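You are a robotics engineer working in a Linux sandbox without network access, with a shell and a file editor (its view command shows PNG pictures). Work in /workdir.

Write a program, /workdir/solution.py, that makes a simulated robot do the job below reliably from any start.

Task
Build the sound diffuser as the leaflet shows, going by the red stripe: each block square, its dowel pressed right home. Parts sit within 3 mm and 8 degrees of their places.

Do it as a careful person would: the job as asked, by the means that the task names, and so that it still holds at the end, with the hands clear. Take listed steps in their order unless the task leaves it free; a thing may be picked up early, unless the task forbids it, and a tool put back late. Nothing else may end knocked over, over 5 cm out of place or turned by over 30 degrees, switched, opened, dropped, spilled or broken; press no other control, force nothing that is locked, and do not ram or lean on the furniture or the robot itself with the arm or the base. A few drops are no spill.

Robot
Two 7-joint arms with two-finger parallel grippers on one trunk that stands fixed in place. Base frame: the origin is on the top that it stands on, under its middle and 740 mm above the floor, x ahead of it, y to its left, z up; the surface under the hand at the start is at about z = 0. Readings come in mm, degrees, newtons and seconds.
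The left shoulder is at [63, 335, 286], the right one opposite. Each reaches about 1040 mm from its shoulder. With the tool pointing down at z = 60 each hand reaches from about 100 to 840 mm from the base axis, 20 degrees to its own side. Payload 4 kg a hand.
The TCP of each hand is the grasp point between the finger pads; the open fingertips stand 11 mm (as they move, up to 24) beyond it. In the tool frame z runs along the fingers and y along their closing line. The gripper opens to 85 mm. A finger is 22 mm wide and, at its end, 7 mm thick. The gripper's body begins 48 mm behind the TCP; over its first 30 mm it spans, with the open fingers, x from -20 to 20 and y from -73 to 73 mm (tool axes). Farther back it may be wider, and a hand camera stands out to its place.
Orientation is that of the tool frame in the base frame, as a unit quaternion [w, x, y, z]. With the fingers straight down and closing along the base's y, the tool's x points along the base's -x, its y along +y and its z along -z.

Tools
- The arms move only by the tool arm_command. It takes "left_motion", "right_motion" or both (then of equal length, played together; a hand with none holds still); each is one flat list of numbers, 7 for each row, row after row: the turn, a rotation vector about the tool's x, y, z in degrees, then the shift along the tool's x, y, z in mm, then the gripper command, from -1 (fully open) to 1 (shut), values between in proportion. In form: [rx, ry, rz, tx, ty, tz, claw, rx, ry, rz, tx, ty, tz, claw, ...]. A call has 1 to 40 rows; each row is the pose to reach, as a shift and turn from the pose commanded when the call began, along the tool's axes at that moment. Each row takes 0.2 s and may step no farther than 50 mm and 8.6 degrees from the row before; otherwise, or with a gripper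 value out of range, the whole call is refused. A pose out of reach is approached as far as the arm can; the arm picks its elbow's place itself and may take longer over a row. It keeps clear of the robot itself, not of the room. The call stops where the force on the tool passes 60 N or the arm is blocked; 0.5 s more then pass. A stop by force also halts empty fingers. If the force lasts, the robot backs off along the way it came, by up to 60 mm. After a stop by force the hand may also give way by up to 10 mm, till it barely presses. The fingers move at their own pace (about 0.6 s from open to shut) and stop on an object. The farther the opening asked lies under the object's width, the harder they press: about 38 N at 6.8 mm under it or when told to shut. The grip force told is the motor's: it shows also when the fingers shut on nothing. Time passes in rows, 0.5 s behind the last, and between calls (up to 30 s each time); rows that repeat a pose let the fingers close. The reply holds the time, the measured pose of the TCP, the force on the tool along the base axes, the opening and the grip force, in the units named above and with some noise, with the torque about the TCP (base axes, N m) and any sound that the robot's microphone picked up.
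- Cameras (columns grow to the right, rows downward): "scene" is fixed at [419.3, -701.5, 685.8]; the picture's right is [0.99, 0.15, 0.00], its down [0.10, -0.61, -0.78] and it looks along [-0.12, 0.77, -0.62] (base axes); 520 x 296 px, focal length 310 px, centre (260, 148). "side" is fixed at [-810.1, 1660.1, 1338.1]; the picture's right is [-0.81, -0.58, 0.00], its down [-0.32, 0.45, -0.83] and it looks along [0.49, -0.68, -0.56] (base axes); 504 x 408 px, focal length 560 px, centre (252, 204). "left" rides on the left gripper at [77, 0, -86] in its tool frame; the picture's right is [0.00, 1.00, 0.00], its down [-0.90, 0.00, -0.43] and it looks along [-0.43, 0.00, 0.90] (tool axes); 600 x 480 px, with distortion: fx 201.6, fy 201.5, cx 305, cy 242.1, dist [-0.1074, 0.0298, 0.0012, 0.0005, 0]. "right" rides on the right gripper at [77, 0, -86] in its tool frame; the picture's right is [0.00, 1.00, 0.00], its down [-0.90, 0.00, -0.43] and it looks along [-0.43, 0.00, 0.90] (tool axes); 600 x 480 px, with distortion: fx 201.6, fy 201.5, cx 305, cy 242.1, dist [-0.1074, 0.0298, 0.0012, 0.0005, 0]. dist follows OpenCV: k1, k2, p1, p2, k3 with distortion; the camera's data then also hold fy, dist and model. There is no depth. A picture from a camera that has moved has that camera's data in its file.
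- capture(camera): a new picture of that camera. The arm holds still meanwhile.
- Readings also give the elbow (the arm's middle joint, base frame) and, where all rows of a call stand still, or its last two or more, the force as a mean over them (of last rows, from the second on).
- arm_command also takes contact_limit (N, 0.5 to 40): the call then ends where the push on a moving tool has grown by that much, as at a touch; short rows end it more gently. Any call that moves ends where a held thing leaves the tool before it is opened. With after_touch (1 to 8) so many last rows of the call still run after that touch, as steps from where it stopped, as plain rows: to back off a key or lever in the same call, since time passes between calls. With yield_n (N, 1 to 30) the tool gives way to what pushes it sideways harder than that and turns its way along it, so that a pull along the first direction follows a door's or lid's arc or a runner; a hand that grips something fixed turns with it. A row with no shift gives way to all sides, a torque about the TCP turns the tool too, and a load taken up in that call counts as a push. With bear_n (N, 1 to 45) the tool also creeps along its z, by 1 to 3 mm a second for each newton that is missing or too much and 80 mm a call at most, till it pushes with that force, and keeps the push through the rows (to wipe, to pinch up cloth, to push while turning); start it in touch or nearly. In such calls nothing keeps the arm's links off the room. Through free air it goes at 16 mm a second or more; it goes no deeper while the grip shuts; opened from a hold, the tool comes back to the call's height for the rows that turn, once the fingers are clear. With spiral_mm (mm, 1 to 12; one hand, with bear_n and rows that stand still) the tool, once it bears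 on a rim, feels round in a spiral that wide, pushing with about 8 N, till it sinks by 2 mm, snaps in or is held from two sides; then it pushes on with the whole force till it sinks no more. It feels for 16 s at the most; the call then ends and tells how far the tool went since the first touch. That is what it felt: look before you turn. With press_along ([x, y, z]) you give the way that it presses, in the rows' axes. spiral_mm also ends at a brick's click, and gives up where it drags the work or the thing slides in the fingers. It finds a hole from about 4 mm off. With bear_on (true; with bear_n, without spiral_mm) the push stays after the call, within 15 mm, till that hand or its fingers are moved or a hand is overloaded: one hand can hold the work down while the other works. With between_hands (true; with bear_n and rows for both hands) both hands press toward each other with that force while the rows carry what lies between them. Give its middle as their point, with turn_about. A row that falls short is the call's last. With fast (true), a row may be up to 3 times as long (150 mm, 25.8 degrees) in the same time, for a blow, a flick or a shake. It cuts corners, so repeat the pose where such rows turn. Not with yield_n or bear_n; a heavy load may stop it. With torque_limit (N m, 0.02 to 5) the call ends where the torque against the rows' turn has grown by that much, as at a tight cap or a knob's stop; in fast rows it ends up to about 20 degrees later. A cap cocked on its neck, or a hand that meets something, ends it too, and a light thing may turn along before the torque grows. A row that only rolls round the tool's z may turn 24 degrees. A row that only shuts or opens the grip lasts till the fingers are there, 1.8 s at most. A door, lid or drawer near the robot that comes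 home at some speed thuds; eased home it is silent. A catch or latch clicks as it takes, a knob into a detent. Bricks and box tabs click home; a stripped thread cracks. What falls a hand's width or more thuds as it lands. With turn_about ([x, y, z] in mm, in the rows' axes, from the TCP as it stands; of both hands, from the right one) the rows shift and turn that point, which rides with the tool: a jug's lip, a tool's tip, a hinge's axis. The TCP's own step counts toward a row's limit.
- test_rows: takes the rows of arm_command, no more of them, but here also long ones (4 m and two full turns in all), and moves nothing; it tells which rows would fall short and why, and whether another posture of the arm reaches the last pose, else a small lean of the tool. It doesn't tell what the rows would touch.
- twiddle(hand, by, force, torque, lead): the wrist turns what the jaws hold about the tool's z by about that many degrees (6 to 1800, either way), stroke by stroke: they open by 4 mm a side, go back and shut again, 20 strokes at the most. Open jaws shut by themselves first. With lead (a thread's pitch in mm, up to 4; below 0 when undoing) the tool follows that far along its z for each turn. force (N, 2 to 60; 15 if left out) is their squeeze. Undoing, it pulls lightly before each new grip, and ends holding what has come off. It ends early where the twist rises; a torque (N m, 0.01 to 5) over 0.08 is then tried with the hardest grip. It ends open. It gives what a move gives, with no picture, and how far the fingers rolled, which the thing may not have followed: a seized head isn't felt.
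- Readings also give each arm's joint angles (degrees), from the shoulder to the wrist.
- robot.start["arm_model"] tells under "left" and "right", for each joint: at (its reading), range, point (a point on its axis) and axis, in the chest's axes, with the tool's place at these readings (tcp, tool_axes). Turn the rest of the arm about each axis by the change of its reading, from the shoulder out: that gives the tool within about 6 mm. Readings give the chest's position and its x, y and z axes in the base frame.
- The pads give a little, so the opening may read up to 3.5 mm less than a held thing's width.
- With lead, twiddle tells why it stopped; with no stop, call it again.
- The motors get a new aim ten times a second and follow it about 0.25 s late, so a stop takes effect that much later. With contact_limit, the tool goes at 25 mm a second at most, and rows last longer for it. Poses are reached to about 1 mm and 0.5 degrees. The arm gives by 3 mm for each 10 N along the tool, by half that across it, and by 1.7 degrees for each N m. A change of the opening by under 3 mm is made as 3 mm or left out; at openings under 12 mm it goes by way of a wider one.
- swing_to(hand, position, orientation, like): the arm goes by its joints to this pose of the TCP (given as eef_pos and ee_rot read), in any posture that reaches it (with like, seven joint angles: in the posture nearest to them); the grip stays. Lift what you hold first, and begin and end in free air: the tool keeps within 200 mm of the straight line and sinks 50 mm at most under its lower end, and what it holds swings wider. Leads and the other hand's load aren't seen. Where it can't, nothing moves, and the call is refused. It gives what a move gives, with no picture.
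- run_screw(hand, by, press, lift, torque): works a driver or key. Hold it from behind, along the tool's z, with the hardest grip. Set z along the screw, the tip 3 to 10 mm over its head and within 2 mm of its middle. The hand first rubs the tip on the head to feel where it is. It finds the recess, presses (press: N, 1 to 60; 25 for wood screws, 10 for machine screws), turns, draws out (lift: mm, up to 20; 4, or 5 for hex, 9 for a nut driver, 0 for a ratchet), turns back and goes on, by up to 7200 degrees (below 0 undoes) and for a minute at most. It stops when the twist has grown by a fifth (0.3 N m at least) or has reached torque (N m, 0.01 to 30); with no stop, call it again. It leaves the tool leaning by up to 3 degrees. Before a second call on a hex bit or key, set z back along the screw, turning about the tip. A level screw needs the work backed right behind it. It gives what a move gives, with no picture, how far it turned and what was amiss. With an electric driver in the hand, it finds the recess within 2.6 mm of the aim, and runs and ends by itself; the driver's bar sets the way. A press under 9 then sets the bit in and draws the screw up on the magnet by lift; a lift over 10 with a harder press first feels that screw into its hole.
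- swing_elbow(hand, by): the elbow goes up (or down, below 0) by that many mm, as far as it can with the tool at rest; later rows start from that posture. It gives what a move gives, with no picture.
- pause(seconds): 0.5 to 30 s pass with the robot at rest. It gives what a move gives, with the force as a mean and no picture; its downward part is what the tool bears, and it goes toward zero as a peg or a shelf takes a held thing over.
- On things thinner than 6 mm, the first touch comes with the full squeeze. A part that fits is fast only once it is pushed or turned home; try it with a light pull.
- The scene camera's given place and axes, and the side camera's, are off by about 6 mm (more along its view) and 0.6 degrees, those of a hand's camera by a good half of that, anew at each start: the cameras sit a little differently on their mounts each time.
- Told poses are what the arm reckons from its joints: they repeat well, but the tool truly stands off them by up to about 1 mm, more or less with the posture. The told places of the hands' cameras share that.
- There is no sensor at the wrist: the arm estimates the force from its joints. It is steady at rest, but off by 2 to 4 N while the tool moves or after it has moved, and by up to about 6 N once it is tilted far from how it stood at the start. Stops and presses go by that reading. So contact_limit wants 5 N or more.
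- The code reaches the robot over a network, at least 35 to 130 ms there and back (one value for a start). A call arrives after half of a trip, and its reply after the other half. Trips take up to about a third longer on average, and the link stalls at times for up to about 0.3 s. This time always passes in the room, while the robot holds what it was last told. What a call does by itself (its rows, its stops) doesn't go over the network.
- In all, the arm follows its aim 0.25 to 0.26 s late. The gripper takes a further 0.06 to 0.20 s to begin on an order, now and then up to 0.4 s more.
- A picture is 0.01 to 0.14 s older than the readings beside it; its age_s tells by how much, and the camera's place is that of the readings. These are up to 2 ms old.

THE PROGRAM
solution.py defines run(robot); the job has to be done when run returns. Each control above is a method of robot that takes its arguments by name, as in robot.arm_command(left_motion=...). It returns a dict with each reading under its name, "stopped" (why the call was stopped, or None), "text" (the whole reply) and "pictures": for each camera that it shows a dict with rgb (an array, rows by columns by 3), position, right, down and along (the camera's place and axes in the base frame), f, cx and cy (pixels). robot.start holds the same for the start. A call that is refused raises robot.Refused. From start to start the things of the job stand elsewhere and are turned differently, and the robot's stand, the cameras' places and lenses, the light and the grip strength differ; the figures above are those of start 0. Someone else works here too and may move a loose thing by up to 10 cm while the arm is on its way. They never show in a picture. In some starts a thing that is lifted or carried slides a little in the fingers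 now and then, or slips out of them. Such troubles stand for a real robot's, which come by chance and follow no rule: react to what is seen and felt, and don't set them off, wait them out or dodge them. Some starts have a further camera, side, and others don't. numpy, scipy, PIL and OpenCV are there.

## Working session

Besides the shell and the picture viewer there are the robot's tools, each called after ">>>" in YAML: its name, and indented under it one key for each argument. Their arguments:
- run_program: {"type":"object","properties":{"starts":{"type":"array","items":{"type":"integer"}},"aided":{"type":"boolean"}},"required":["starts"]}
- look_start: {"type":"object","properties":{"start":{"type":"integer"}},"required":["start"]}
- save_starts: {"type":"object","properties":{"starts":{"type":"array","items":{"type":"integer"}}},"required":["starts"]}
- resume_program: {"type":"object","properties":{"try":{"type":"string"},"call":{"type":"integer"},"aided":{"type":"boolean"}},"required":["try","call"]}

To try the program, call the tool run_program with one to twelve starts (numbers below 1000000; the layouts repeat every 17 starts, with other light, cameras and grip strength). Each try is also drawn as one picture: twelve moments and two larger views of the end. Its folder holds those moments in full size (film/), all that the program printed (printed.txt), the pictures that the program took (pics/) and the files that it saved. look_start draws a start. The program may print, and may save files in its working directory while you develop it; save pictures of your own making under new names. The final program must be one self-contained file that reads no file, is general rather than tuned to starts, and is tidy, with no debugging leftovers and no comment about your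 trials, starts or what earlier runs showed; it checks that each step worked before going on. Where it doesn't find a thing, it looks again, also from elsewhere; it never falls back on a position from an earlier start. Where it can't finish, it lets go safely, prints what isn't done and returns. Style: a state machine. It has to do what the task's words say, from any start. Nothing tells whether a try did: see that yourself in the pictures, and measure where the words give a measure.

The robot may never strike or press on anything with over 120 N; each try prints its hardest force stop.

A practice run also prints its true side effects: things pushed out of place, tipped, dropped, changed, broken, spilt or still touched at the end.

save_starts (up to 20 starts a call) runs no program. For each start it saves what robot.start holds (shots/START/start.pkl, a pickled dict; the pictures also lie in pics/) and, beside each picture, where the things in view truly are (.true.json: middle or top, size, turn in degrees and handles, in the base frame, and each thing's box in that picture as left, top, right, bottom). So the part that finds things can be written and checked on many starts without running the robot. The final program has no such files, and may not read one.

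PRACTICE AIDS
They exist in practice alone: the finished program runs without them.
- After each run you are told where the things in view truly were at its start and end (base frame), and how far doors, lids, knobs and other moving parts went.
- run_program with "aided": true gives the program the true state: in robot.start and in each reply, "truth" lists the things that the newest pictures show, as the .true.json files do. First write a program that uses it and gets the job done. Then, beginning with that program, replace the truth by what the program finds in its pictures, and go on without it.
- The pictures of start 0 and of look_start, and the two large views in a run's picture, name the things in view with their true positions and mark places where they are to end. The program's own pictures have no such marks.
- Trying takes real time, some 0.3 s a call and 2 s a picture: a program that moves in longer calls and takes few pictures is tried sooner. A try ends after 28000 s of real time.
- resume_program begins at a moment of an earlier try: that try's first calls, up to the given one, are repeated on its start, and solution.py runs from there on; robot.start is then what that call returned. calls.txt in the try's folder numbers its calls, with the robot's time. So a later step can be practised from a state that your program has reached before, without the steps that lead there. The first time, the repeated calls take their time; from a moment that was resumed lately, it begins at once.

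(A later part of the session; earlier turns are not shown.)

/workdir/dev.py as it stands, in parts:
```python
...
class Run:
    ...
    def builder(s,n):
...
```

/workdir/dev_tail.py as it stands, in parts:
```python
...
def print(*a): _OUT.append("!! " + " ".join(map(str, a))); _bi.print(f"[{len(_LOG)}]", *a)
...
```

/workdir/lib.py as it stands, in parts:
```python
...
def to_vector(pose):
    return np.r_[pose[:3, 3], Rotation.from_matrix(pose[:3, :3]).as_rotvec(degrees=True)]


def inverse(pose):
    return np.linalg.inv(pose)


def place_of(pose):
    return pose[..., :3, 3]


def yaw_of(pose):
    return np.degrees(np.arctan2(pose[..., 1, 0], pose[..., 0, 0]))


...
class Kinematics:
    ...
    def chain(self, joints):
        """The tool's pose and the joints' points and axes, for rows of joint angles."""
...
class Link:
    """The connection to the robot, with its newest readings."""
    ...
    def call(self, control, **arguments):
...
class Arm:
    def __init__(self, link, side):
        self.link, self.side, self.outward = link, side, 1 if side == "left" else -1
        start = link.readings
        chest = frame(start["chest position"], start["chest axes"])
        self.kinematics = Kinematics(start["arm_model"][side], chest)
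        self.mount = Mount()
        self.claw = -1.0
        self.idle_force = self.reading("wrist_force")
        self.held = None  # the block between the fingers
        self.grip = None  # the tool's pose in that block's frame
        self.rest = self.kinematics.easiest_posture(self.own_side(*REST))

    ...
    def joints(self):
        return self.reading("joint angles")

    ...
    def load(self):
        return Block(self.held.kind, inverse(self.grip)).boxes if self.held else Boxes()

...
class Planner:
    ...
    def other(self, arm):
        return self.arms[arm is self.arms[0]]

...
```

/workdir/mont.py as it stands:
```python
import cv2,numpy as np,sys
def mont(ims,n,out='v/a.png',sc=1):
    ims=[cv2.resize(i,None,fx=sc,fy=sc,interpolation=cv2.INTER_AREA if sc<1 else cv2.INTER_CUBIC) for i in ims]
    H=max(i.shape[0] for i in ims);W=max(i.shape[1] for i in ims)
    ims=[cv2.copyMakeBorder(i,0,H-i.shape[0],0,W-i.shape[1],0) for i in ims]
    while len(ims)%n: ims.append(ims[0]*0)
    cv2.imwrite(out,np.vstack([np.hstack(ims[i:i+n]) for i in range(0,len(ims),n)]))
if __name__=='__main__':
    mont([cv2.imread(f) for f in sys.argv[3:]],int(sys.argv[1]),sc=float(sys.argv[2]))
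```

```bash
cd /workdir && cat src/c_arm.py src/d_view.py; cat dev_tail.py dev.py tr.sh mk.sh
```

```text
# ---------------------------------------------------------------------------------- the robot

FULL_OPENING = 85.0
FINGER_HALF_WIDTH, PAD_LENGTH = 11.0, 38.0
PALM = Boxes.spanning((-20, 20, -43, 43, -96, -48))
WRIST = Boxes.spanning((-38, 38, -38, 38, -260, -96), (-54, -20, -18, 18, -120, -80),
                       (36, 98, -23, 23, -124, -78), (30, 74, -46, 46, -172, -140))
LINK_RADIUS, UPPER_ARM_BALLS = 55.0, 7
MAST = (Boxes.spanning((-55, 55, -55, 55, 0, 55), (-95, 82, -28, 28, 55, 115))
        + Boxes.spanning((-18, 18, -18, 18, 0, 900)).at(shift(8, 0, 110) @ turn("y", -13)))


def fingertip(opening):
    """How far the fingertips stand beyond the TCP: they swing forward as they shut."""
    return -32.4 + np.sqrt(57.15 ** 2 - (opening / 2 - 5.4) ** 2)


def fingers(opening):
    """Both fingers, in the tool's frame."""
    pad, tip, side = opening / 2, fingertip(opening), FINGER_HALF_WIDTH
    spans = []
    for s in (-1, 1):
        spans += [(-side, side, s * pad, s * (pad + 7), tip - 6, tip),
                  (-side, side, s * pad, s * (pad + 13), tip - PAD_LENGTH, tip - 5),
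                  (-15, 15, s * (pad + 1), s * (pad + 31), tip - 54, tip - PAD_LENGTH),
                  (-20, 20, s * (pad + 1), s * (58 + 0.38 * pad), -92, tip - 52)]
    return Boxes.spanning(*spans)


def hand_shape(opening):
    """The hand and its camera, with some room to spare around all but the fingertips."""
    return fingers(opening).grown(np.array(2 * [0, 0, 1, 3])[:, None]) + (PALM + WRIST).grown(6.0)


def alike(joints, other, degrees):
    return np.abs(joints - other).max(-1) < degrees


class Kinematics:
    """One arm: shoulder, elbow and wrist, with roll and pitch joints taking turns."""

    ELBOW_ROLLS = np.array([0.0, 35.0, -35.0, 70.0, -70.0])
    LIMIT_MARGIN = np.array([8.0, 8.0, 8.0, 2.0, 6.0, 3.0, 6.0])

    def __init__(self, model, chest):
        self.limits = np.array(model["range"], float)
        self.limits[5, 0] = 5.0  # the wrist stays bent one way, clear of its singular posture
        self.refused = []  # swings (start, end) that the robot would not make
        self.points = apply(chest, np.array(model["point"], float))
        self.axes = unit(np.array(model["axis"], float) @ chest[:3, :3].T)
        self.tool = chest @ frame(model["tcp"], model["tool_axes"])
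        tool, points, axes = self.chain(-np.array([model["at"]], float))
        self.tool, self.points, self.axes = tool[0], points[0], axes[0]  # at zero angles
        self.signs = np.sign(self.axes.sum(1))
        self.shoulder = np.r_[self.points[0, :2], self.points[1, 2]]
        self.upper_arm, self.forearm = np.diff(self.points[[1, 3, 5], 2])
        self.wrist_length = self.tool[2, 3] - self.points[5, 2]
        height = self.shoulder[2] + LINK_RADIUS
        self.column = Boxes(shift(*self.shoulder[:2], height / 2) @ turn("z", np.arange(0, 180, 45)),
                            np.tile([47, 20, height / 2], (4, 1)))

    def chain(self, joints):
        """The tool's pose and the joints' points and axes, for rows of joint angles."""
        pose = np.tile(np.eye(4), (len(joints), 1, 1))
        points, axes = [], []
        for point, axis, angles in zip(self.points, self.axes, joints.T):
            points.append(pose[:, :3, :3] @ point + place_of(pose))
            axes.append(pose[:, :3, :3] @ axis)
            about = from_vector(angles[:, None] * np.r_[0, 0, 0, axis])
            pose = pose @ shift(*point) @ about @ shift(*-point)
        return pose @ self.tool, np.stack(points, 1), np.stack(axes, 1)

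    def follow(self, joints, goals, steps=3):
        """Joint angles for nearby poses by the least joint motion, as the arm follows rows."""
        for _ in range(steps):
            tool, points, axes = self.chain(joints)
            moves = np.concatenate([np.cross(axes, place_of(tool)[:, None] - points) / 1e3, axes], 2)
            twist = Rotation.from_matrix(goals[:, :3, :3] @ np.swapaxes(tool[:, :3, :3], 1, 2))
            error = np.c_[(place_of(goals) - place_of(tool)) / 1e3, twist.as_rotvec()]
            normal = np.swapaxes(moves, 1, 2) @ moves + 1e-5 * np.eye(6)
            joints = joints + np.degrees(moves @ np.linalg.solve(normal, error[..., None]))[..., 0]
        return joints

    def rough_postures(self, goals):
        """Several postures for each pose, leaving out the small offsets between the links."""
        wrist = place_of(goals) - self.wrist_length * goals[:, :3, 2] - self.shoulder
        x, y, z = wrist.T[..., None]
        roll = np.radians(self.ELBOW_ROLLS) + 0 * x
        bend = ((x * x + y * y + z * z - self.upper_arm ** 2 - self.forearm ** 2)
                / (2 * self.upper_arm * self.forearm))
        elbow = np.arccos(np.clip(bend, -1, 1)) + 0 * roll
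        out, along = self.forearm * np.sin(elbow), self.upper_arm + self.forearm * np.cos(elbow)
        ahead, aside = out * np.cos(roll), out * np.sin(roll)
        reach_squared = x * x + y * y - aside ** 2
        reach = np.sqrt(np.maximum(reach_squared, 0))
        pitch = np.arctan2(reach, z) - np.arctan2(ahead, along)
        arm = np.degrees([np.arctan2(y, x) - np.arctan2(aside, reach), pitch, roll, elbow])
        forearm = turn("z", arm[0]) @ turn("y", arm[1]) @ turn("z", arm[2]) @ turn("y", arm[3])
        rest = (np.swapaxes(forearm, -1, -2)[..., :3, :3]
                @ (goals[:, None, :3, :3] @ self.tool[:3, :3].T))
        hand = np.degrees([np.arctan2(rest[..., 1, 2], rest[..., 0, 2]),
                           np.arccos(np.clip(rest[..., 2, 2], -1, 1)),
                           np.arctan2(rest[..., 2, 1], -rest[..., 2, 0])])
        joints = (np.moveaxis(np.r_[arm, hand], 0, -1) * self.signs + 180) % 360 - 180
        joints[(np.abs(bend) > 0.96) | (reach_squared < 0)] = np.nan
        return joints

    def room(self, joints):
        """Degrees left to the nearest joint limit, beyond a margin; not a number if out of reach."""
        free = np.minimum(joints - self.limits[:, 0], self.limits[:, 1] - joints)
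        return (free - self.LIMIT_MARGIN).min(-1)

    def strain(self, joints):
        """How much a posture is to be avoided: the elbow swung out or a joint near its limit."""
        room = self.room(joints)
        strain = (np.abs(joints[..., 2]) / 40 + np.maximum(12 - room, 0) / 4
                  + np.maximum(35 - joints[..., 3], 0) / 10
                  + sum(3.0 * alike(joints, end, 15) for _, end in self.refused))
        return np.where(room > 0, strain, np.inf)

    def easiest_posture(self, goal):
        postures = self.rough_postures(goal[None])[0]
        return self.follow(postures[[self.strain(postures).argmin()]], goal[None])[0]

    def body(self, joints):
        """The tool's poses and the middles of balls that cover upper arm and forearm."""
        tool, points, _ = self.chain(joints)
        upper = np.linspace(points[:, 1], points[:, 3], UPPER_ARM_BALLS + 1, axis=1)[:, 1:]
        fore = np.linspace(points[:, 3], points[:, 5], 7, axis=1)[:, 1:]
        return tool, np.concatenate([upper, fore], 1)


# ---------------------------------------------------------------------------------- pictures

NOMINAL_MOUNT = shift(77, 0, -86) @ turn("y", -25.57) @ turn("z", 90)  # the camera on the tool
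CAMERA_AXES = ("right", "down", "along")
HIDDEN, OTHER, PALE, WOOD, RED, YELLOW, TEAL, ORANGE, BROWN = range(9)
COLOUR = {"short": YELLOW, "medium": TEAL, "long": ORANGE, "tall": BROWN}


def classify(rgb):
    """A colour label for each pixel, by the ratios between its channels less the picture's cast."""
    red, green, blue = np.moveaxis(np.log(rgb + 4), -1, 0)
    warm, yellow = red - green, green - blue
    grey = (np.abs(warm) < 0.12) & (np.abs(yellow) < 0.15) & (green > 4.3) & (green < 5.4)
    glaring = rgb[..., 0] > 245
    if grey.any():
        warm = warm - ~glaring * np.median(warm[grey])
        yellow = yellow - ~glaring * (np.median(yellow[grey]) - 0.035)
    rules = [(RED, warm - yellow > 0.5),
             (TEAL, (warm < -0.12) & (yellow < 0.3)),
             (YELLOW, (yellow > 0.42) & (yellow > warm + 0.27) & (warm > -0.1)),
             (ORANGE, (warm + 0.3 * red > 2.0) & (warm > yellow - 0.15)
              & ((warm > yellow + 0.05) | (warm > 0.6) | glaring)),
             (BROWN, (warm > 0.12) & (warm > yellow + np.minimum((red - 4.5) / 4, 0.03)) & (red < 5.3)),
             (WOOD, np.where(glaring, yellow > 0.14, (yellow > 0.17) & (warm + yellow > 0.3))),
             (PALE, green > 3.8)]
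    return np.select([rule for _, rule in rules], [label for label, _ in rules],
                     OTHER).astype(np.uint8)


def sample(image, pixels):
    """The image's values at fractional pixels."""
    flat = pixels.reshape(-1, pixels.shape[-2], 2).astype(np.float32)
    parts = [cv2.remap(image, flat[i:i + 30000], None, cv2.INTER_LINEAR,
                       borderMode=cv2.BORDER_REPLICATE) for i in range(0, len(flat), 30000)]
    return np.concatenate(parts).reshape(pixels.shape[:-1] + image.shape[2:])


@dataclass
class Mount:
    """How far a hand's camera truly sits from where it is told to be."""
    error: np.ndarray = field(default_factory=lambda: np.eye(4))
    calibrated: bool = False


class View:
    """One picture of a hand's camera, with the parts of the hand and of the robot masked."""

    def __init__(self, picture, mount, hand, screens):
        self.mount, self.lens = mount, picture
        self.told_pose = frame(picture["position"], [picture[axis] for axis in CAMERA_AXES])
        self.tool = self.told_pose @ inverse(NOMINAL_MOUNT)
        self.rgb = cv2.GaussianBlur(np.asarray(picture["rgb"], np.float32), (0, 0), 0.7)
        self.size = np.array(self.rgb.shape[1::-1])
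        self.labels = classify(self.rgb)
        self.labels[self.covered_by(screens) & (self.labels < RED)] = HIDDEN
        self.labels[self.covered_by(hand.at(self.tool))] = HIDDEN
        self.labels[[0, -1]] = self.labels[:, [0, -1]] = HIDDEN

    @property
    def pose(self):
        return self.told_pose @ self.mount.error

    @property
    def eye(self):
        return place_of(self.pose)

    def project(self, points, pose=None):
        """Pixels (column, row) of points; those behind the camera fall far outside the picture."""
        pose, lens = self.pose if pose is None else pose, self.lens
        local = (points - place_of(pose)) @ pose[:3, :3]
        depth = np.maximum(local[..., 2], 0.35 * np.hypot(local[..., 0], local[..., 1]) + 1e-6)
        x, y = local[..., 0] / depth, local[..., 1] / depth
        k1, k2, p1, p2, k3 = lens.get("dist", np.zeros(5))
        rr = x * x + y * y
        radial = 1 + rr * (k1 + rr * (k2 + rr * k3))
        column = (x * radial + 2 * p1 * x * y + p2 * (rr + 2 * x * x)) * lens["f"]
        row = (y * radial + 2 * p2 * x * y + p1 * (rr + 2 * y * y)) * lens.get("fy", lens["f"])
        return np.stack([column + lens["cx"] - 0.5, row + lens["cy"] - 0.5], -1)

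    def covered_by(self, boxes):
        """The pixels that the boxes cover."""
        mask = np.zeros(self.rgb.shape[:2], np.uint8)
        corners = boxes.corners()
        edges = np.linspace(corners[:, BOX_EDGES[:, 0]], corners[:, BOX_EDGES[:, 1]], 5, axis=1)
        for points in edges.reshape(-1, 60, 3):
            ahead = points[unit(points - self.eye) @ self.pose[:3, 2] > 0.2]
            if len(ahead):
                outline = cv2.convexHull(np.rint(self.project(ahead)).astype(np.int32))
                cv2.fillConvexPoly(mask, outline, 1)
        return mask > 0

    def label_at(self, points, labels=None):
        pixels = np.clip(np.rint(self.project(points)), 0, self.size - 1).astype(int)
        return (self.labels if labels is None else labels)[pixels[..., 1], pixels[..., 0]]

    def shows(self, points, screens):
        """Whether each point is in the picture, clear of the fingers and of the given boxes."""
        toward_eye = points + 2.0 * unit(self.eye - points)
        return (self.label_at(points) != HIDDEN) & ~screens.hide(self.eye, toward_eye)

    def agreement(self, pattern, screens):
        """The share of a pattern that shows its colours; not a number if little of it is in sight."""
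        points = np.concatenate([points for points, *_ in pattern])
        right = np.concatenate([np.isin(self.label_at(points), colours)
                                for points, colours, *_ in pattern])
        seen = self.shows(points, screens)
        return right[seen].mean() if seen.mean() > 0.4 else np.nan


# ---------------------------------------------------------------------------------- edges

@dataclass
class Edges:
    """Short pieces of a body's edges: middle, half extent, and the normals of the two faces."""
    points: np.ndarray
    extents: np.ndarray
    faces: np.ndarray

    @classmethod
    def of_lines(cls, lines, spacing):
        """From (start, end, normal, other normal) for each straight edge."""
        rows = []
        for start, end, *faces in np.array(lines, float):
            inset = 3.0 * unit(end - start)
            count = max(int(length(end - start) / spacing), 1)
            half = (end - start - 2 * inset) / (2 * count)
            rows += [(start + inset + (2 * i + 1) * half, half, faces) for i in range(count)]
        return cls(*map(np.array, zip(*rows)))

    @classmethod
    def of_outline(cls, corners, normal, spacing):
        return cls.of_lines([(a, b, normal, -normal)
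                             for a, b in zip(corners, np.roll(corners, 1, 0))], spacing)

    @classmethod
    def of_box(cls, half, spacing):
        return cls.of_lines([(CORNERS[a] * half, CORNERS[b] * half, *faces)
                             for a, b, faces in zip(*BOX_EDGES.T, BOX_EDGE_FACES)], spacing)

    def __add__(self, other):
        return Edges(np.r_[self.points, other.points], np.r_[self.extents, other.extents],
                     np.r_[self.faces, other.faces])

    def __getitem__(self, chosen):
        return Edges(self.points[chosen], self.extents[chosen], self.faces[chosen])

    def at(self, pose):
        rot = pose[:3, :3].T
        return Edges(apply(pose, self.points), self.extents @ rot, self.faces @ rot)

    def facing(self, eye):
        return (self.faces * unit(eye - self.points)[:, None]).sum(-1)

    def rounded_off(self, facing):
        """Where the edges seem to be, as they are not quite sharp."""
        shares = np.where(facing.min(1, keepdims=True) < 0, np.abs(facing[:, ::-1]), 1.0)
        corner = self.faces.sum(1)
        seeming = unit((self.faces * shares[..., None]).sum(1)) * (length(corner)[:, None] > 1)
        return replace(self, points=self.points + EDGE_RADIUS * (seeming - corner))


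def box_edges():
    """A box's edges as pairs of corners, with the faces to the left and right of each."""
    pairs, faces = [], []
    for a, b in itertools.combinations(range(8), 2):
        shared = CORNERS[a] == CORNERS[b]
        if shared.sum() == 2:
            left, right = np.diag(CORNERS[a])[shared]
            forward = np.cross(left, right) @ (CORNERS[b] - CORNERS[a]) > 0
            pairs.append((a, b) if forward else (b, a))
            faces.append((left, right))
    return np.array(pairs), np.array(faces)


BOX_EDGES, BOX_EDGE_FACES = box_edges()


def rectangle(x0, x1, y0, y1):
    return np.array([(x0, y0, 0), (x1, y0, 0), (x1, y1, 0), (x0, y1, 0)], float)


@dataclass
class Marks:
    """Points of a body as found in a view; each counts along one direction of the picture."""
    view: View
    points: np.ndarray
    pixels: np.ndarray
    directions: np.ndarray
    sought: int

    def __len__(self):
        return len(self.points)

    def misses(self, pose, camera=None):
        seen_at = self.view.project(apply(pose, self.points), camera)
        return ((seen_at - self.pixels) * self.directions).sum(1)


def find_edges(view, edges, pose, screens, reach):
    """Looks for the visible edges within so many pixels of where the pose puts them."""
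    facing = edges.at(pose).facing(view.eye)
    edges = edges.rounded_off(facing)
    placed = edges.at(pose)
    breadth = facing * WIDTH * view.lens["f"] / length(view.eye - placed.points)[:, None]
    sliver = ((breadth > 0.5) & (breadth < 2.5)).any(1)
    ends = view.project(placed.points[:, None] + [[-1], [1]] * placed.extents[:, None])
    along = (ends[:, 1] - ends[:, 0]) / 2
    keep = ((facing.max(1) > 0.1) & ~sliver & (length(along) > 0.5)
            & view.shows(placed.points, screens))
    pixels, along = view.project(placed.points[keep]), along[keep]
    across = unit(along[:, ::-1] * [1, -1])
    if not keep.any():
        return Marks(view, edges.points[keep], pixels, across, 0)
    steps = np.arange(-reach - 0.75, reach + 0.8, 0.25)
    lines = pixels[:, None] + np.linspace(-0.8, 0.8, 5)[:, None] * along[:, None]
    profile = sample(view.rgb, lines[:, :, None] + steps[:, None] * across[:, None, None]).mean(1)
    slope, steps = length(profile[:, 4:] - profile[:, :-4]), steps[2:-2]
    slope = ndimage.gaussian_filter1d(slope, 1.2, axis=1, mode="nearest")
    before, peak, after, steps = slope[:, :-2], slope[:, 1:-1], slope[:, 2:], steps[1:-1]
    merit = np.where((peak >= before) & (peak > after), peak * np.exp(-(steps / reach) ** 2), 0)
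    best = np.arange(len(merit)), merit.argmax(1)
    bend = np.minimum(before[best] - 2 * peak[best] + after[best], -1e-6)
    offset = steps[best[1]] + 0.125 * (before[best] - after[best]) / bend
    found = merit[best] > 2.5
    trust = np.minimum(merit[best] / 10, 1.0)
    return Marks(view, edges.points[keep][found], (pixels + offset[:, None] * across)[found],
                 (trust[:, None] * across)[found], len(found))


def fit_pose(marks, pose, leeway, expected=None):
    """The pose that best explains the marks; leeway is how far each of its six numbers may go."""
    expected = pose if expected is None else expected
    change = to_vector(inverse(expected) @ pose)
    marks = [m for m in marks if len(m)]
    for _ in range(6 if marks else 0):
        poses = expected @ from_vector(change + np.r_[np.zeros((1, 6)), 0.01 * np.eye(6)])
        misses = np.concatenate([((m.view.project(apply(poses, m.points)) - m.pixels)
                                  * m.directions).sum(-1) for m in marks], 1)
        slopes = (misses[1:] - misses[0]) / 0.01
        weights = 1 / (0.5 ** 2 + misses[0] ** 2)
        prior = 1 / np.square(leeway)
        change -= np.linalg.solve((slopes * weights) @ slopes.T + np.diag(prior),
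                                  (slopes * weights) @ misses[0] + prior * change)
    return expected @ from_vector(change)


def support(marks, pose):
    """The share of all that was sought which was found right where the pose puts it."""
    found = sum(np.sum(np.abs(m.misses(pose)) < 0.8) for m in marks)
    return found / (sum(m.sought for m in marks) + 2)


# ---------------------------------------------------------------------------------- the map

CELL = 4.0
MAP_X, MAP_Y = np.arange(-60, 740, CELL), np.arange(-820, 820, CELL)
MAP_POINTS = np.stack(np.meshgrid(MAP_X, MAP_Y, [0.0], indexing="ij"), -1)[:, :, 0]
MAP_SHAPE = MAP_POINTS.shape[:2]


def map_cells(points):
    cells = np.rint((points[..., :2] - [MAP_X[0], MAP_Y[0]]) / CELL).astype(int)
    return tuple(np.moveaxis(np.clip(cells, 0, np.array(MAP_SHAPE) - 1), -1, 0))


class Overhead:
    """Several views laid onto level planes over the table."""

    def __init__(self, views):
        self.views, self.planes = views, {}

    def labels(self, height):
        if height not in self.planes:
            points = MAP_POINTS + height * UP
            self.planes[height] = np.array([view.label_at(points) for view in self.views])
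        return self.planes[height]

    def share(self, height, colours):
        """For each cell, the share of the views that show one of the colours there."""
        labels = self.labels(height)
        seen = (labels != HIDDEN).sum(0) + 0.3
        return (np.isin(labels, colours).sum(0) / seen).astype(np.float32)

    def match(self, pattern, yaws):
        """The best place for a pattern of (points at one height, colours, weight), and its score."""
        border = 80
        layers = [(points, np.pad(cv2.blur(self.share(points[0, 2], colours), (2, 2)), border)
                   * np.float32(weight / len(points))) for points, colours, weight in pattern]
        best = -1.0, None
        for yaw in yaws:
            score = np.zeros(MAP_SHAPE, np.float32)
            for points, layer in layers:
                for i, j, _ in np.rint(apply(turn("z", yaw), points) / CELL + 0.5).astype(int) + border:
                    score += layer[i:i + len(MAP_X), j:j + len(MAP_Y)]
            if score.max() > best[0]:
                best = score.max(), shift(*MAP_POINTS.reshape(-1, 3)[score.argmax()]) @ turn("z", yaw)
        return best[1], best[0] / sum(weight for *_, weight in pattern)


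def placed(pattern, pose):
    return [(apply(pose, points), *rest) for points, *rest in pattern]


def grid(xs, ys, z=0.0):
    return np.array(list(itertools.product(xs, ys, [z])), float)




# ---- development only
import pickle as _pk, time as _time, traceback as _tb, builtins as _bi, copy as _copy
np.set_printoptions(precision=1, suppress=True, linewidth=250)
_LOG, _OUT, _T = [], [], [0.0]
def _f(a): return f"{a:.2f}" if isinstance(a, (float, np.floating)) else str(a)
def note(*a): _OUT.append("      " + " ".join(map(_f, a)))
def print(*a): _OUT.append("!! " + " ".join(map(str, a))); _bi.print(f"[{len(_LOG)}]", *a)
_call = Link.call
def _logged(self, control, **k):
    r = _call(self, control, **k)
    _LOG.append((control, k, {a: b for a, b in r.items() if a != "pictures"}))
    side = k.get("hand") or ("left" if "left_motion" in k else "right" if "right_motion" in k else None)
    if "time" in r: _T[0] = r["time"]
    if side:
        extra = {a: b for a, b in k.items() if a in ("contact_limit", "bear_n")}
        off = np.abs(np.array(k["like"]) - r[side + "_joint angles"]).max().round(1) if "like" in k else ""
        _OUT.append(f"   #{len(_LOG)} {control[:5]} {side[0]} {extra or ''} {r[side+'_eef_pos']} F{r[side+'_wrist_force']} o{r[side+'_opening']} {off} {r.get('heard') or ''} {(r['stopped'] or '')[:110]}")
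    if control == "capture": _OUT.append(f"   #{len(_LOG)} pic {k['camera']}")
    return r
Link.call = _logged
_glide = Arm.glide
def _g(self, *a, **k):
    r = _glide(self, *a, **k); goal = a[-1]
    _OUT[-1] += f" err{place_of(self.pose) - place_of(goal)} {length(to_vector(inverse(goal) @ self.pose)[3:]):.2f}"
    return r
Arm.glide = _g
_SNAP = {}
_look = Builder.look
def _l(self, arm):
    v = _look(self, arm); t = self.table
    _SNAP[len(_LOG)] = dict(side=arm.side, state=_STATE[0], mount=arm.mount.error, opening=arm.opening, held=arm.held and arm.held.kind, grip=arm.grip,
        backing=t.backing, leaflet=t.leaflet, filled=list(t.filled), loose=[(b.kind, b.pose) for b in t.loose], joints={a.side: a.joints for a in self.arms},
        block=self.block and (self.block.kind, self.block.pose), ground=t.ground, spots=t.spots, cell=self.placing and self.placing.cell, goal=self.placing and self.placing.goal)
    return v
Builder.look = _l
_STATE = [None]
def _wrap(name):
    f = getattr(Builder, name)
    def g(self):
        _STATE[0] = name; _OUT.append(f"== {name} t={_T[0]:.0f} #{len(_LOG)}")
        s = f(self)
        if name == "choose" and s is State.APPROACH:
            j = self.job; tool = j.block.pose @ j.grip
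            _OUT.append(f"JOB {j.block.kind} {place_of(j.block.pose)} axis{j.block.pose[:3,2]} {j.arm.side} cost {j.cost:.1f} phi {np.degrees(np.arccos(np.clip(-j.grip[2,2],-1,1))):.0f} cam {j.grip[2,0]:.1f} lean {np.degrees(np.arccos(np.clip(-tool[2,2],-1,1))):.0f} open {j.opening} -> {j.placing.cell or place_of(j.placing.goal)}")
        if name == "choose": _save()
        if _STOP and _STOP(self, name): return State.DONE
        return s
    setattr(Builder, name, g)
for _s in State:
    if _s is not State.DONE: _wrap(_s.name.lower())
_STOP = lambda b, name: b.setbacks > 5 or _T[0] > 1800
def _save():
    open("trace.txt", "w").write("\n".join(_OUT) + "\n"); _pk.dump((_START[0], _LOG, _SNAP), open("log.pkl", "wb"))
_START = []
def run(robot):
    _START.append({k: v for k, v in robot.start.items() if k != "pictures"})
    try: Builder(robot).build()
    except Exception: print(_tb.format_exc()[-900:])
    finally: _save(); _bi.print("sim time", _T[0], "calls", len(_LOG))
import os;os.environ['OMP_NUM_THREADS']=os.environ['OPENBLAS_NUM_THREADS']='1'
from lib import *
import lib,pickle,json,glob,sys,time
from mont import mont
PAL=np.array([(0,0,0),(70,70,70),(170,170,170),(150,200,230),(0,0,255),(0,255,255),(160,160,0),(0,128,255),(90,20,120)],np.uint8)
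class Run:
    def __init__(s,name):
        s.dir=sorted(glob.glob(f'runs/*{name}'))[-1];s.start,s.log,s.snap=pickle.load(open(s.dir+'/log.pkl','rb'))
        files=[f for f in sorted(glob.glob(s.dir+'/pics/*.png'),key=lambda f:int(os.path.basename(f).split('_')[0])) if '/000_' not in f]
        s.files=dict(zip([i+1 for i,l in enumerate(s.log) if l[0]=='capture'],files))
    def picture(s,n):
        f=s.files[n];p=json.load(open(f[:-3]+'json'));p['rgb']=cv2.imread(f)[...,::-1];return p
    def truth(s,n): return [t for t in s.log[n-1][2].get('truth',[]) if 'centre' in t]
    def builder(s,n):
        k=s.snap[n]
        class R: start={**s.start,**s.log[n-2][2]}
        b=Builder(R);t=b.table
        t.backing,t.leaflet,t.filled,t.loose,t.ground,t.spots=k['backing'],k['leaflet'],list(k['filled']),[Block(*x) for x in k['loose']],k['ground'],k['spots']
        for a in b.arms:
            a.mount.error=[x for x in s.snap.values() if x['side']==a.side][-1]['mount'];a.mount.calibrated=True
        b.arm=a=b.arms[k['side']=='right']
        if k['held']: a.held=Block(*k['block']);a.grip=k['grip']
        b.block=a.held or (k['block'] and min(t.loose,key=lambda x:length(place_of(x.pose)-place_of(k['block'][1])),default=None))
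        o=b.planner.other(a)
        return b,View(s.picture(n),a.mount,fingers(k['opening'])+PALM,o.boxes(o.joints)+MAST+a.kinematics.column)
def draw(v,B,sc=2,marks=(),im=None):
    im=cv2.resize(np.ascontiguousarray(v.lens['rgb'][...,::-1] if im is None else im),None,fx=sc,fy=sc,interpolation=cv2.INTER_CUBIC)
    for c in B.corners():
        for a,b in BOX_EDGES:
            u=(v.project(np.linspace(c[a],c[b],8))+.5)*sc-.5
            if abs(u).max()<900*sc: cv2.polylines(im,[np.rint(u*16).astype(np.int32)],False,(255,0,0),1,cv2.LINE_AA,4)
    m=cv2.resize((v.labels==HIDDEN).astype(np.uint8),None,fx=sc,fy=sc,interpolation=0)
    cv2.drawContours(im,cv2.findContours(m,cv2.RETR_LIST,1)[0],-1,(0,255,0),1)
    for mk in marks:
        for u in mk.pixels: cv2.circle(im,tuple(np.rint((u+.5)*sc-.5).astype(int).tolist()),2,(0,0,255),-1)
    return im
def crop(im,v,p,r,sc):
    u=np.clip(v.project(np.array([p],float))[0],r,v.size-r).astype(int);return im[(u[1]-r)*sc:(u[1]+r)*sc,(u[0]-r)*sc:(u[0]+r)*sc]
if __name__=='__main__':
    R=Run(sys.argv[1]);ims=[];mode=sys.argv[2]
    for n in map(int,sys.argv[3:]):
        n=min(R.snap,key=lambda k:abs(k-n));b,v=R.builder(n);B=b.table.boxes()+b.arm.load.at(v.tool)
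        if mode=='full': ims.append(draw(v,B,1)[:400])
        elif mode=='raw': ims.append(v.lens['rgb'][:400,:,::-1])
        elif mode=='lab': ims+=[v.lens['rgb'][:400,:,::-1],draw(v,B,1,im=PAL[v.labels])[:400]]
        else: ims.append(crop(draw(v,B,2),v,place_of(v.tool@inverse(b.arm.grip) if b.arm.held else b.block.pose),110,2))
    mont(ims,min(len(ims),2 if mode=='lab' or len(ims)==4 else 3))
#!/bin/bash
# tr.sh RUN FROM TO [grep]
awk -v a=$2 -v b=$3 '{if (match($0,/^   #[0-9]+/)) n=substr($0,5,RLENGTH-4)+0; if (n>=a && n<=b) print}' runs/*$1/trace.txt | grep -E "${4:-.}" | sed -E "s/stopped in row [0-9]+ \([a-z]+ hand\): //; s/the force on the tool changed by as much as was asked.* err.*/touch/; s/; the commanded.*//; s/arm_c //; s/\{'contact_limit': ([0-9]+)[.0]*\}/<\1/; s/ +/ /g; s/it sank and bears again, or is held from two sides/sank/" | cut -c1-150
#!/bin/bash
cd /workdir
cat src/[a-z]_*.py dev_tail.py > solution.py
[ -n "$1" ] && echo "$1" >> solution.py
(cat src/[a-z]_*.py; echo 'def note(*a): print("     ",*[f"{x:.2f}" if isinstance(x,(float,np.floating)) else x for x in a]) if VERBOSE else None'; echo 'VERBOSE=[]'; echo 'np.set_printoptions(precision=1, suppress=True, linewidth=250)') > lib.py
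python3 -c "import solution"
```

```bash
cd /workdir && ./tr.sh 013_start12 300 420 'JOB|!!|refus|== (carry|lay)' ; echo; ./tr.sh 013_start29 240 420 'JOB|!!|refus|== (carry|lay)'; cat t_route.py t_job.py
```

```text
JOB tall [506.1 251.1 20.7] axis[ 1. -0.1 0. ] left cost 13.0 phi 75 cam 1.0 lean 15 open 62.0 -> (2, 2)
== carry t=641 #312
 refused [ 0.2 34.4 -16.6 77.3 -30.9 83.8 -59.4] [ -28.2 55.4 -68.4 138. -120.4 25. -165.3]
 refused [ -7.4 35. -30.4 87.9 -52.9 74.1 -93.7] [ -28.2 55.4 -68.4 138. -120.4 25. -165.3]
 refused [ -7.1 31.3 -30.4 81.7 -53.1 79.5 -101.5] [ -28.2 55.4 -68.4 138. -120.4 25. -165.3]
!! carry: there is no clear way for the left arm
 refused [ -7.1 31.3 -30.4 81.7 -53.1 79.5 -101.5] [ 43.4 -4. 0.2 108. 0. 76. 136.7]
 refused [ -7.1 31.3 -30.4 81.7 -53.1 79.5 -101.5] [ 30.8 3.3 -7.3 91.9 -13.1 87.6 74.8]
== carry t=712 #342
 refused [-38.7 7.8 -17.3 105.8 -29.2 74.8 66.8] [ -28.1 55.5 -68.4 138. -120.5 25.1 -165.1]
 refused [-35.5 13.9 -28.2 107.4 -50.9 71.4 0.7] [ -28.1 55.5 -68.4 138. -120.5 25.1 -165.1]
 refused [-33.9 17.4 -36.8 109.5 -66.9 66.9 -50.8] [ -28.1 55.5 -68.4 138. -120.5 25.1 -165.1]
!! carry: there is no clear way for the left arm
== carry t=783 #369
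 refused [-33.5 4.5 -10.6 95.7 -29.9 86.9 62. ] [ -28.1 55.4 -68.4 138. -120.3 25.1 -165.3]
 refused [-29.9 12.9 -21.4 99.1 -52.4 79.6 -2.6] [ -28.1 55.4 -68.4 138. -120.3 25.1 -165.3]
 refused [-29.9 12.9 -21.4 99.1 -52.4 79.6 -2.6] [ -34.6 37. -64.2 124.8 -95.4 37.4 -142. ]
!! carry: there is no clear way for the left arm
== carry t=848 #395
 refused [-32.7 4.8 -9.9 95.5 -29.8 87.4 62. ] [ -28.1 55.5 -68.4 138.1 -120.7 25.1 -164.9]
 refused [-32.7 4.8 -9.9 95.5 -29.8 87.4 62. ] [ -34.5 34.2 -59.7 123.9 -90.7 41.5 -125.1]
 refused [-31.9 22.7 -39.6 112.1 -72.9 61.6 -62.6] [ -28.1 55.5 -68.4 138.1 -120.7 25.1 -164.9]
!! carry: there is no clear way for the left arm

JOB tall [507.9 252. 19.5] axis[ 1. -0.1 0. ] left cost 13.0 phi 75 cam 1.0 lean 15 open 62.0 -> (2, 2)
== carry t=485 #251
 refused [ 1.1 34. -15.4 77.9 -31.5 83.6 -59. ] [ -27.6 55.7 -68.4 138.1 -122.2 24.9 -163.1]
 refused [ -5.6 34.5 -27.9 88.2 -54.4 74.7 -92.7] [ -27.6 55.7 -68.4 138.1 -122.2 24.9 -163.1]
 refused [ -5.4 30.7 -27.9 82.1 -54.4 79.9 -100.6] [ -27.6 55.7 -68.4 138.1 -122.2 24.9 -163.1]
!! carry: there is no clear way for the left arm
 refused [ -5.4 30.7 -27.9 82.1 -54.4 79.9 -100.6] [ 43.4 -4. 0.2 108. 0. 76. 136.7]
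 refused [ -5.4 30.7 -27.9 82.1 -54.4 79.9 -100.6] [ 31.2 3.1 -6.7 92.1 -13.4 87.7 75. ]
== carry t=555 #281
 refused [-33.9 7.7 -12.1 105.7 -30.2 75.3 68.1] [ -27.5 55.7 -68.4 138. -122.4 24.9 -163.1]
 refused [-30.2 13.6 -22.4 107.8 -52.3 71.6 2.6] [ -27.5 55.7 -68.4 138. -122.4 24.9 -163.1]
 refused [-31.3 17.7 -34.7 109.8 -67.3 65.8 -49.5] [ -27.5 55.7 -68.4 138. -122.4 24.9 -163.1]
!! carry: there is no clear way for the left arm
== carry t=625 #308
 refused [-35. 4.8 -13.1 95.5 -29.5 86.8 61.9] [ -27.5 55.7 -68.4 138. -122.3 24.9 -163.2]
 refused [-31.5 12.9 -23.8 99.4 -53. 79.3 -1.7] [ -27.5 55.7 -68.4 138. -122.3 24.9 -163.2]
 refused [-31.5 12.9 -23.8 99.4 -53. 79.3 -1.7] [ -34.7 37.5 -65.2 124.9 -97. 36.5 -140.1]
!! carry: there is no clear way for the left arm
== carry t=688 #334
 refused [-38.3 -2.4 2.9 104.7 -0.1 77.7 151.4] [-34.3 18.8 -32.9 116.5 -58.1 59.7 -16.3]
 refused [-38.3 -2.4 2.9 104.7 -0.1 77.7 151.4] [-35.9 11.9 -32.8 109. -55.9 69.5 -27.2]
 refused [-32.7 4.2 -10.5 79.8 -30.3 100.9 54. ] [ -27.5 55.7 -68.4 138. -122.5 24.9 -163. ]
!! carry: there is no clear way for the left arm
== carry t=746 #359
 refused [-35.4 4.5 -13.8 79.5 -30. 100.9 53.4] [ -27.5 55.8 -68.4 138. -122.5 24.9 -163. ]
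 refused [-32.9 15.1 -26.8 85.4 -53.5 88.4 -9.2] [ -27.5 55.8 -68.4 138. -122.5 24.9 -163. ]
 refused [-32.9 15.1 -26.8 85.4 -53.5 88.4 -9.2] [ -34.1 38.2 -64.9 121.3 -98.9 38.8 -140.1]
!! carry: there is no clear way for the left arm
== carry t=810 #385
== lay_down t=820 #386
!! lay_down: something is in the way where the block was to lie
from dev import *
cases=[]
R=Run('012_start8');b,v=R.builder(137);a=b.arm;a.claw=1
p=b.planner.placing(a,b.planner.resting_places(a.held));cases.append((b,a,p.joints,a.shape))
b,v=R.builder(174);a=b.arm;cases.append((b,a,a.rest,a.shape))
R=Run('012_start9');b,v=R.builder(304);a=b.arm
blk=max(b.table.loose,key=lambda k:k.pose[0,3]);j=b.planner.job(a,blk,seating_grips('tall'),b.planner.seats(blk,[(2,2)]));cases.append((b,a,j.joints,a.shape))
for b,a,q,sh in cases:
    sp=b.planner.space(a,other_at_rest=False);print(a.joints,q,sp.gaps(np.array([a.joints,q]),sh))
    out=[]
    for s in range(6):
        t0=time.time();r=sp.route(a.joints,q,sh,np.random.default_rng(s));out.append(f'{len(r)}/{swing_time(np.r_[[a.joints],r][1:],np.r_[[a.joints],r][:-1]).sum() if len(r) else 0:.0f}s/{time.time()-t0:.1f}')
    print(out)
from dev import *
def show(j):
    if not j: return print('none')
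    tool=j.block.pose@j.grip
    print(f"JOB {j.block.kind} {place_of(j.block.pose)} axis{j.block.pose[:3,2]} {j.arm.side} cost {j.cost:.1f} phi {np.degrees(np.arccos(np.clip(-j.grip[2,2],-1,1))):.0f} cam {j.grip[2,0]:.1f} lean {np.degrees(np.arccos(np.clip(-tool[2,2],-1,1))):.0f} open {j.opening} -> {j.placing.cell or (place_of(j.placing.goal),j.placing.goal[:3,2])}")
if __name__=='__main__':
    R=Run(sys.argv[1]);b,v=R.builder(min(R.snap,key=lambda k:abs(k-int(sys.argv[2]))));t=b.table
    for i in range(int(sys.argv[3])):
        t0=time.time();j=b.planner.next_seating(t.due) or b.planner.next_shifting(t.due);show(j);print(round(time.time()-t0), __import__("resource").getrusage(0).ru_maxrss//1024,"MB",flush=True)
        if j.placing.cell: t.loose.remove(j.block);t.filled.append(j.placing.cell)
        else: j.block.pose=j.placing.goal;j.block.times_shifted+=1
```

```bash
cd /workdir && ls runs/013_start12; grep -i -m3 refus runs/013_start12/calls.txt | cut -c1-500; grep -h "refused" runs/01[23]_*/trace.txt | wc -l;  for d in runs/01[23]_*; do n=$(grep -c refused $d/trace.txt); [ $n -gt 0 ] && echo $d $n; done; sed -n 312,320p runs/013_start12/calls.txt | cut -c1-300
```

```text
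calls.txt
film
film.png
log.pkl
pics
printed.txt
solution.py
trace.txt
37
runs/012_start11 1
runs/012_start8 1
runs/013_start12 17
runs/013_start28 1
runs/013_start29 17
312 640.8 s capture
313 642.7 s swing_to
314 646.4 s swing_to
315 649.2 s swing_to
316 650.5 s swing_to
317 657.9 s swing_to
318 665.0 s swing_to
319 666.1 s pause
320 666.2 s capture
```

```bash
cd /workdir && cat > t_x.py <<'E'
from dev import *
import re
R=Run('013_start12');b,v=R.builder(min(R.snap,key=lambda k:abs(k-312)));a=b.arm;k=a.kinematics
print(k.limits)
print(b.table.backing[:3,3],yaw_of(b.table.backing),b.table.filled)
for q in ([-28.2,55.4,-68.4,138.,-120.4,25.,-165.3],[-34.6,37.,-64.2,124.8,-95.4,37.4,-142.],[-7.1,31.3,-30.4,81.7,-53.1,79.5,-101.5],[43.4,-4.,0.2,108.,0.,76.,136.7],[-34.3,18.8,-32.9,116.5,-58.1,59.7,-16.3]):
    q=np.array([q]);t,p,_=k.chain(q);print(t[0,:3,3],t[0,:3,2],t[0,:3,0],'elbow',p[0,3],'wrist',p[0,5])
o=b.planner.other(a);t,p,_=o.kinematics.chain(o.joints[None]);print(o.joints,t[0,:3,3],p[0])
E
python3 t_x.py
```

```text
[[-175.  175.]
 [-126.  126.]
 [-175.  175.]
 [   2.  145.]
 [-175.  175.]
 [   5.  117.]
 [-175.  175.]]
[271.2 -35.3  20.2] -90.72734210985293 [(3, 2), (0, 0), (1, 1), (0, 1), (2, 1), (2, 0), (3, 1), (1, 2)]
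[313.8 -45.1 259.4] [-0.  -1.  -0.3] [ 0.  -0.3  1. ] elbow [357.8 500.4 529.6] wrist [317.9 254.2 338. ]
[416.8 -29.7 363.4] [ 0.1 -1.  -0.2] [-0.9 -0.2  0.4] elbow [259.5 478.6 625.3] wrist [374.5 272.  417.9]
[439.5 -34.1 427.9] [-0.3 -0.9 -0.4] [-0.3  0.5 -0.8] elbow [273.4 362.8 646.9] wrist [541.7 232.  548.2]
[260.1 140.3 320. ] [ 0. -0. -1.] [-1. -0. -0.] elbow [ 42.3 354.  705.5] wrist [260.2 140.4 629.5]
[432.4 119.1 310.9] [ 0.1 -0.8 -0.5] [ 0.6  0.5 -0.6] elbow [165.7 409.8 685.2] wrist [399.7 377.8 477.6]
[-33.6  -2.5   7.1 104.8   0.3  77.7 150.8] [ 279.9 -519.5  329.6] [[  60.  -330.   157.4]
 [  57.1 -334.5  285.7]
 [  45.8 -334.7  495.8]
 [  42.4 -324.8  706. ]
 [ 201.1 -452.6  661.6]
 [ 279.7 -519.8  639.1]
 [ 279.8 -519.6  471.6]]
```

```bash
cd /workdir && cat > t_x.py <<'E'
from dev import *
import re
Q=[];D=[]
for d in sorted(glob.glob('runs/01[123]_*')):
    s,log,snap=pickle.load(open(d+'/log.pkl','rb'))
    for c,k,r in log:
        if c=='swing_to':
            q=np.array(r[k['hand']+'_joint angles']);Q.append(q);D.append(np.abs(q-k['like']).max())
Q=np.array(Q);D=np.array(D);print(len(Q));print(Q.min(0));print(Q.max(0));print(np.percentile(np.abs(Q),99,axis=0));print(np.sort(D)[-20:])
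print(Q[np.argsort(-Q[:,3])[:6]]);print(Q[np.argsort(-abs(Q[:,6]))[:6]]);print(Q[np.argsort(Q[:,5])[:6]]);print(Q[np.argsort(-abs(Q[:,2]))[:6]])
E
python3 t_x.py; grep -h refused runs/012_start11/trace.txt runs/012_start8/trace.txt runs/013_start28/trace.txt | cut -c1-400; cat probe_head.py | head -30
```

```text
2415
[-111.4  -26.2  -64.2   28.8 -104.9   21.4 -160.5]
[136.1  76.2  69.8 138.9  89.7 112.5 159.5]
[ 92.7  65.   36.1 129.7  78.6 103.9 155.1]
[13.9 13.9 14.  14.  14.  14.1 14.4 14.4 14.6 14.7 15.1 15.8 15.9 16.6 17.7 20.3 27.3 27.6 35.2 54.1]
[[ 115.7    0.7  -31.8  138.9   31.5   63.8   23.3]
 [ 116.9   29.5   -2.2  136.4   24.1   44.5    9. ]
 [ 116.2   -4.9  -33.6  136.2   23.4   51.5   71.4]
 [  -8.9    5.5    4.8  136.2   -1.2   38.6   15.8]
 [  80.8   -5.4   -2.5  135.1   46.2   36.5  -58.4]
 [-108.3   45.8  -64.2  135.    42.4   68.4  -35.4]]
[[  12.2   30.9   24.4  104.3  -11.6   82.9 -160.5]
 [  11.7   29.4   23.7  106.1  -11.5   80.5 -160.4]
 [  12.5   30.8   24.9  104.7  -11.7   82.5 -160.3]
 [  -6.5    5.3  -35.5  113.5  -11.5   87.2  159.5]
 [ -49.    63.    37.2  104.9  -31.8   90.4 -159.2]
 [ -49.    62.9   37.6  105.2  -31.9   90.5 -158.5]]
[[ 110.3   15.1   69.8  132.  -100.6   21.4  101.8]
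 [  88.2   20.3   31.6  128.3  -53.4   23.8   72.4]
 [  87.    20.3   29.5  126.4  -46.7   24.7   65.3]
 [  87.7   20.7   30.4  126.4  -47.5   24.9   66. ]
 [  46.8   21.7   31.3  130.5  -56.    26.4  121.4]
 [  49.4   44.3   -0.2  103.3  -99.    27.5  131.6]]
[[ 110.3   15.1   69.8  132.  -100.6   21.4  101.8]
 [-108.3   45.8  -64.2  135.    42.4   68.4  -35.4]
 [  20.7   47.5   61.5   51.8   -1.3  105.   -78.9]
 [  58.7   75.4  -59.8   28.8   40.3  111.9  156.9]
 [  21.6    9.1  -59.   103.8   13.6   86.    29.8]
 [  35.7   13.6   53.8   86.3  -14.    91.   -73.4]]
      refused [  13.    35.2    1.8  114.    26.3   54.  -151.1] [-34.1  23.5   0.1 132.3 -52.8  73.6 -21.4]
      refused [ 39.3  44.9  -0.9 104.4 -98.1  29.1 135.8] [ 39.   18.8   0.1 116.8 -73.8  32.8 -71. ]
      refused [  13.6   35.4    2.   113.9   26.7   54.2 -152.2] [-33.1  21.9   0.1 131.9 -52.7  72.8 -23.4]
import numpy as np, time, os, sys, pickle
from scipy.spatial.transform import Rotation as Ro
def quat(R):
    x,y,z,w=Ro.from_matrix(R).as_quat(); return [float(w),float(x),float(y),float(z)]
DOWN=np.diag([-1.,1,-1])
def rz(a): return Ro.from_euler('z',a,degrees=True).as_matrix()
def ry(a): return Ro.from_euler('y',a,degrees=True).as_matrix()
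def rx(a): return Ro.from_euler('x',a,degrees=True).as_matrix()
np.set_printoptions(precision=2,suppress=True,linewidth=200)
class B:
    def __init__(s,robot):
        s.r=robot;s.log=[];s.last=robot.start;s.cmd={h:s.pose(h) for h in('left','right')};s.claw={'left':-1,'right':-1}
    def pose(s,h):
        w,x,y,z=s.last[h+'_ee_rot'];return np.array(s.last[h+'_eef_pos']),Ro.from_quat([x,y,z,w]).as_matrix()
    def call(s,name,**k):
        t=time.time()
        try: r=getattr(s.r,name)(**k)
        except s.r.Refused as e:
            print(name,'REFUSED',e); return None
        s.log.append((name,k,r,time.time()-t))
        if 'left_eef_pos' in r: s.last=r
        return r
    def show(s,h,tag=''):
        r=s.last;p,R=s.pose(h)
        extra={k:v for k,v in r.items() if not k.startswith(('left','right','chest','truth','pictures','text','time')) and v}
        print(tag,h[0],r['time'],p,'err',p-s.cmd[h][0],Ro.from_matrix(R@s.cmd[h][1].T).as_rotvec(degrees=True),'F',r[h+'_wrist_force'],r[h+'_opening'],r[h+'_finger_force'],r[h+'_joint angles'],extra,round(s.log[-1][3],1))
    def rows(s,h,p,R,step=45,hold=0):
        p0,R0=s.cmd[h];d=R0.T@(np.array(p)-p0);w=Ro.from_matrix(R0.T@R).as_rotvec(degrees=True)
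        n=max(1,int(np.ceil(max(np.linalg.norm(d)/step,np.linalg.norm(w)/8.3))))
        return [float(v) for i in list(range(1,n+1))+[n]*hold for v in (*(w*i/n),*(d*i/n),s.claw[h])]
```

```bash
cd /workdir && cp lib.py solution.py && cat >> solution.py <<'E'
def run(robot):
    import json
    class L: pass
    start=dict(robot.start); start.setdefault("arm_model", MODEL)
    link=Link(robot); link.readings=start
    a=Arm(link,"left"); a.claw=1; k=a.kinematics
    print(a.joints)
    def sw(q,like=True):
        q=np.array(q,float); goal=k.chain(q[None])[0][0]
        row=inverse(a.pose)@goal
        try:
            r=robot.test_rows(left_motion=[float(n) for n in (*np.roll(to_vector(row),3),1)]); print("TEST",r["text"][:400])
        except robot.Refused as e: print("test refused",e)
        try:
            kw=dict(like=q.tolist()) if like else {}
            r=link.call("swing_to",hand="left",position=place_of(goal).tolist(),orientation=np.roll(Rotation.from_matrix(goal[:3,:3]).as_quat(),1).tolist(),**kw); print("ok",q,a.joints); return True
        except NoWay as e: print("NO",q,e)
    sw([-28.2,55.4,-68.4,138.,-120.4,25.,-165.3])
    sw([43.4,-4.,0.2,108.,0.,76.,136.7])
E
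python3 - <<'E'
import pickle
s,_,_=pickle.load(open('runs/013_start12/log.pkl','rb'))
open('solution.py','a').write("\nMODEL="+repr(s['arm_model'])+"\n")
E
python3 -c "import solution"
```

```text
(no output)
```

>>> resume_program:
  try: "013_start12"
  call: 316

```text
start 12: the program ran to its end; ended at 651 s after 4 calls; force stops 0; side effects: tile block is still touched; picture: runs/014_start12/film.png
truly, at the start (base frame, mm): diffuser backing middle [270.0, -35.0, 10.0], turned -91.0 degrees; long block middle [286.0, 211.0, 59.0], turned -100.0 degrees; tall block middle [500.0, 253.0, 20.0], turned 80.0 degrees; short block middle [176.0, 301.0, 28.0], turned 139.0 degrees; medium block middle [213.0, 102.0, 28.0], turned 175.0 degrees; short block middle [186.0, -413.0, 20.0], turned -180.0 degrees; medium block middle [290.0, -280.0, 44.0], turned -90.0 degrees; long block middle [361.0, 147.0, 59.0], turned -100.0 degrees; short block middle [205.0, -230.0, 29.0], turned -90.0 degrees; tall block middle [499.0, -316.0, 20.0], turned 101.0 degrees; long block middle [453.0, -219.0, 42.0], turned 87.0 degrees; diffuser leaflet middle [567.0, -66.0, 133.0], turned -93.0 degrees; block rack middle [286.0, 211.0, 10.0], turned -100.0 degrees; block stand middle [290.0, -280.0, 10.0], turned -90.0 degrees
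truly, at the end (base frame, mm): diffuser backing middle [270.0, -35.0, 10.0], turned -91.0 degrees; long block middle [228.0, -55.0, 59.0], turned -91.0 degrees; tall block middle [448.0, -82.0, 463.0], turned -119.0 degrees; short block middle [229.0, 29.0, 29.0], turned 90.0 degrees; medium block middle [270.0, -56.0, 44.0], turned 88.0 degrees; short block middle [270.0, -14.0, 29.0], turned 90.0 degrees; medium block middle [271.0, 28.0, 44.0], turned -90.0 degrees; long block middle [312.0, -15.0, 59.0], turned 179.0 degrees; short block middle [311.0, -99.0, 29.0], turned -91.0 degrees; tall block middle [499.0, -316.0, 20.0], turned 101.0 degrees; long block middle [271.0, -98.0, 59.0], turned -91.0 degrees; diffuser leaflet middle [567.0, -66.0, 133.0], turned -92.0 degrees; block stand middle [290.0, -280.0, 10.0], turned -90.0 degrees
[  -7.3   31.3  -30.5   81.8  -53.2   79.5 -101.2]
TEST every row is in reach
NO [ -28.2   55.4  -68.4  138.  -120.4   25.  -165.3] swing_to was refused: it found no way there; nothing moved
TEST every row is in reach
NO [ 43.4  -4.    0.2 108.    0.   76.  136.7] swing_to was refused: it found no way there; nothing moved
```

```bash
cd /workdir && ./tr.sh 013_start29 383 392; python3 dev.py 013_start29 full 388
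```

```text
 #383 swing r [280.5, -519.8, 329.4] F[-2.3, -2.0, 1.5] o85.1 1.0 
 #385 pic right
 rough backing [272. -36. 0.] -90.00 0.70
 backing 0.93 [(0, 2), (90, 90)] [271.5 -35.5 20. ] -90.89
 block tall [ 507. -316.3 19. ] 0.89 3
== carry t=810 #385
 #386 swing l [333.7, 154.7, 99.9] F[1.1, -0.4, -2.4] o40.0 0.4 
== lay_down t=820 #386
 #388 pic left
 grip 10.10 [ 32.3 0.3 25.8 0. -11.8 0.3]
 #389 l <8 [328.2, 165.9, 67.2] F[0.8, 1.6, -3.6] o40.0 touch
 #390 l <8 [327.5, 166.7, 60.2] F[-0.8, -1.6, -2.3] o40.0 touch
!! lay_down: something is in the way where the block was to lie
== recover t=826 #390
 #391 l <15 [327.3, 166.8, 95.7] F[0.4, 0.5, -5.0] o40.0 err[-0.2 0.1 -0.5] 0.62
```

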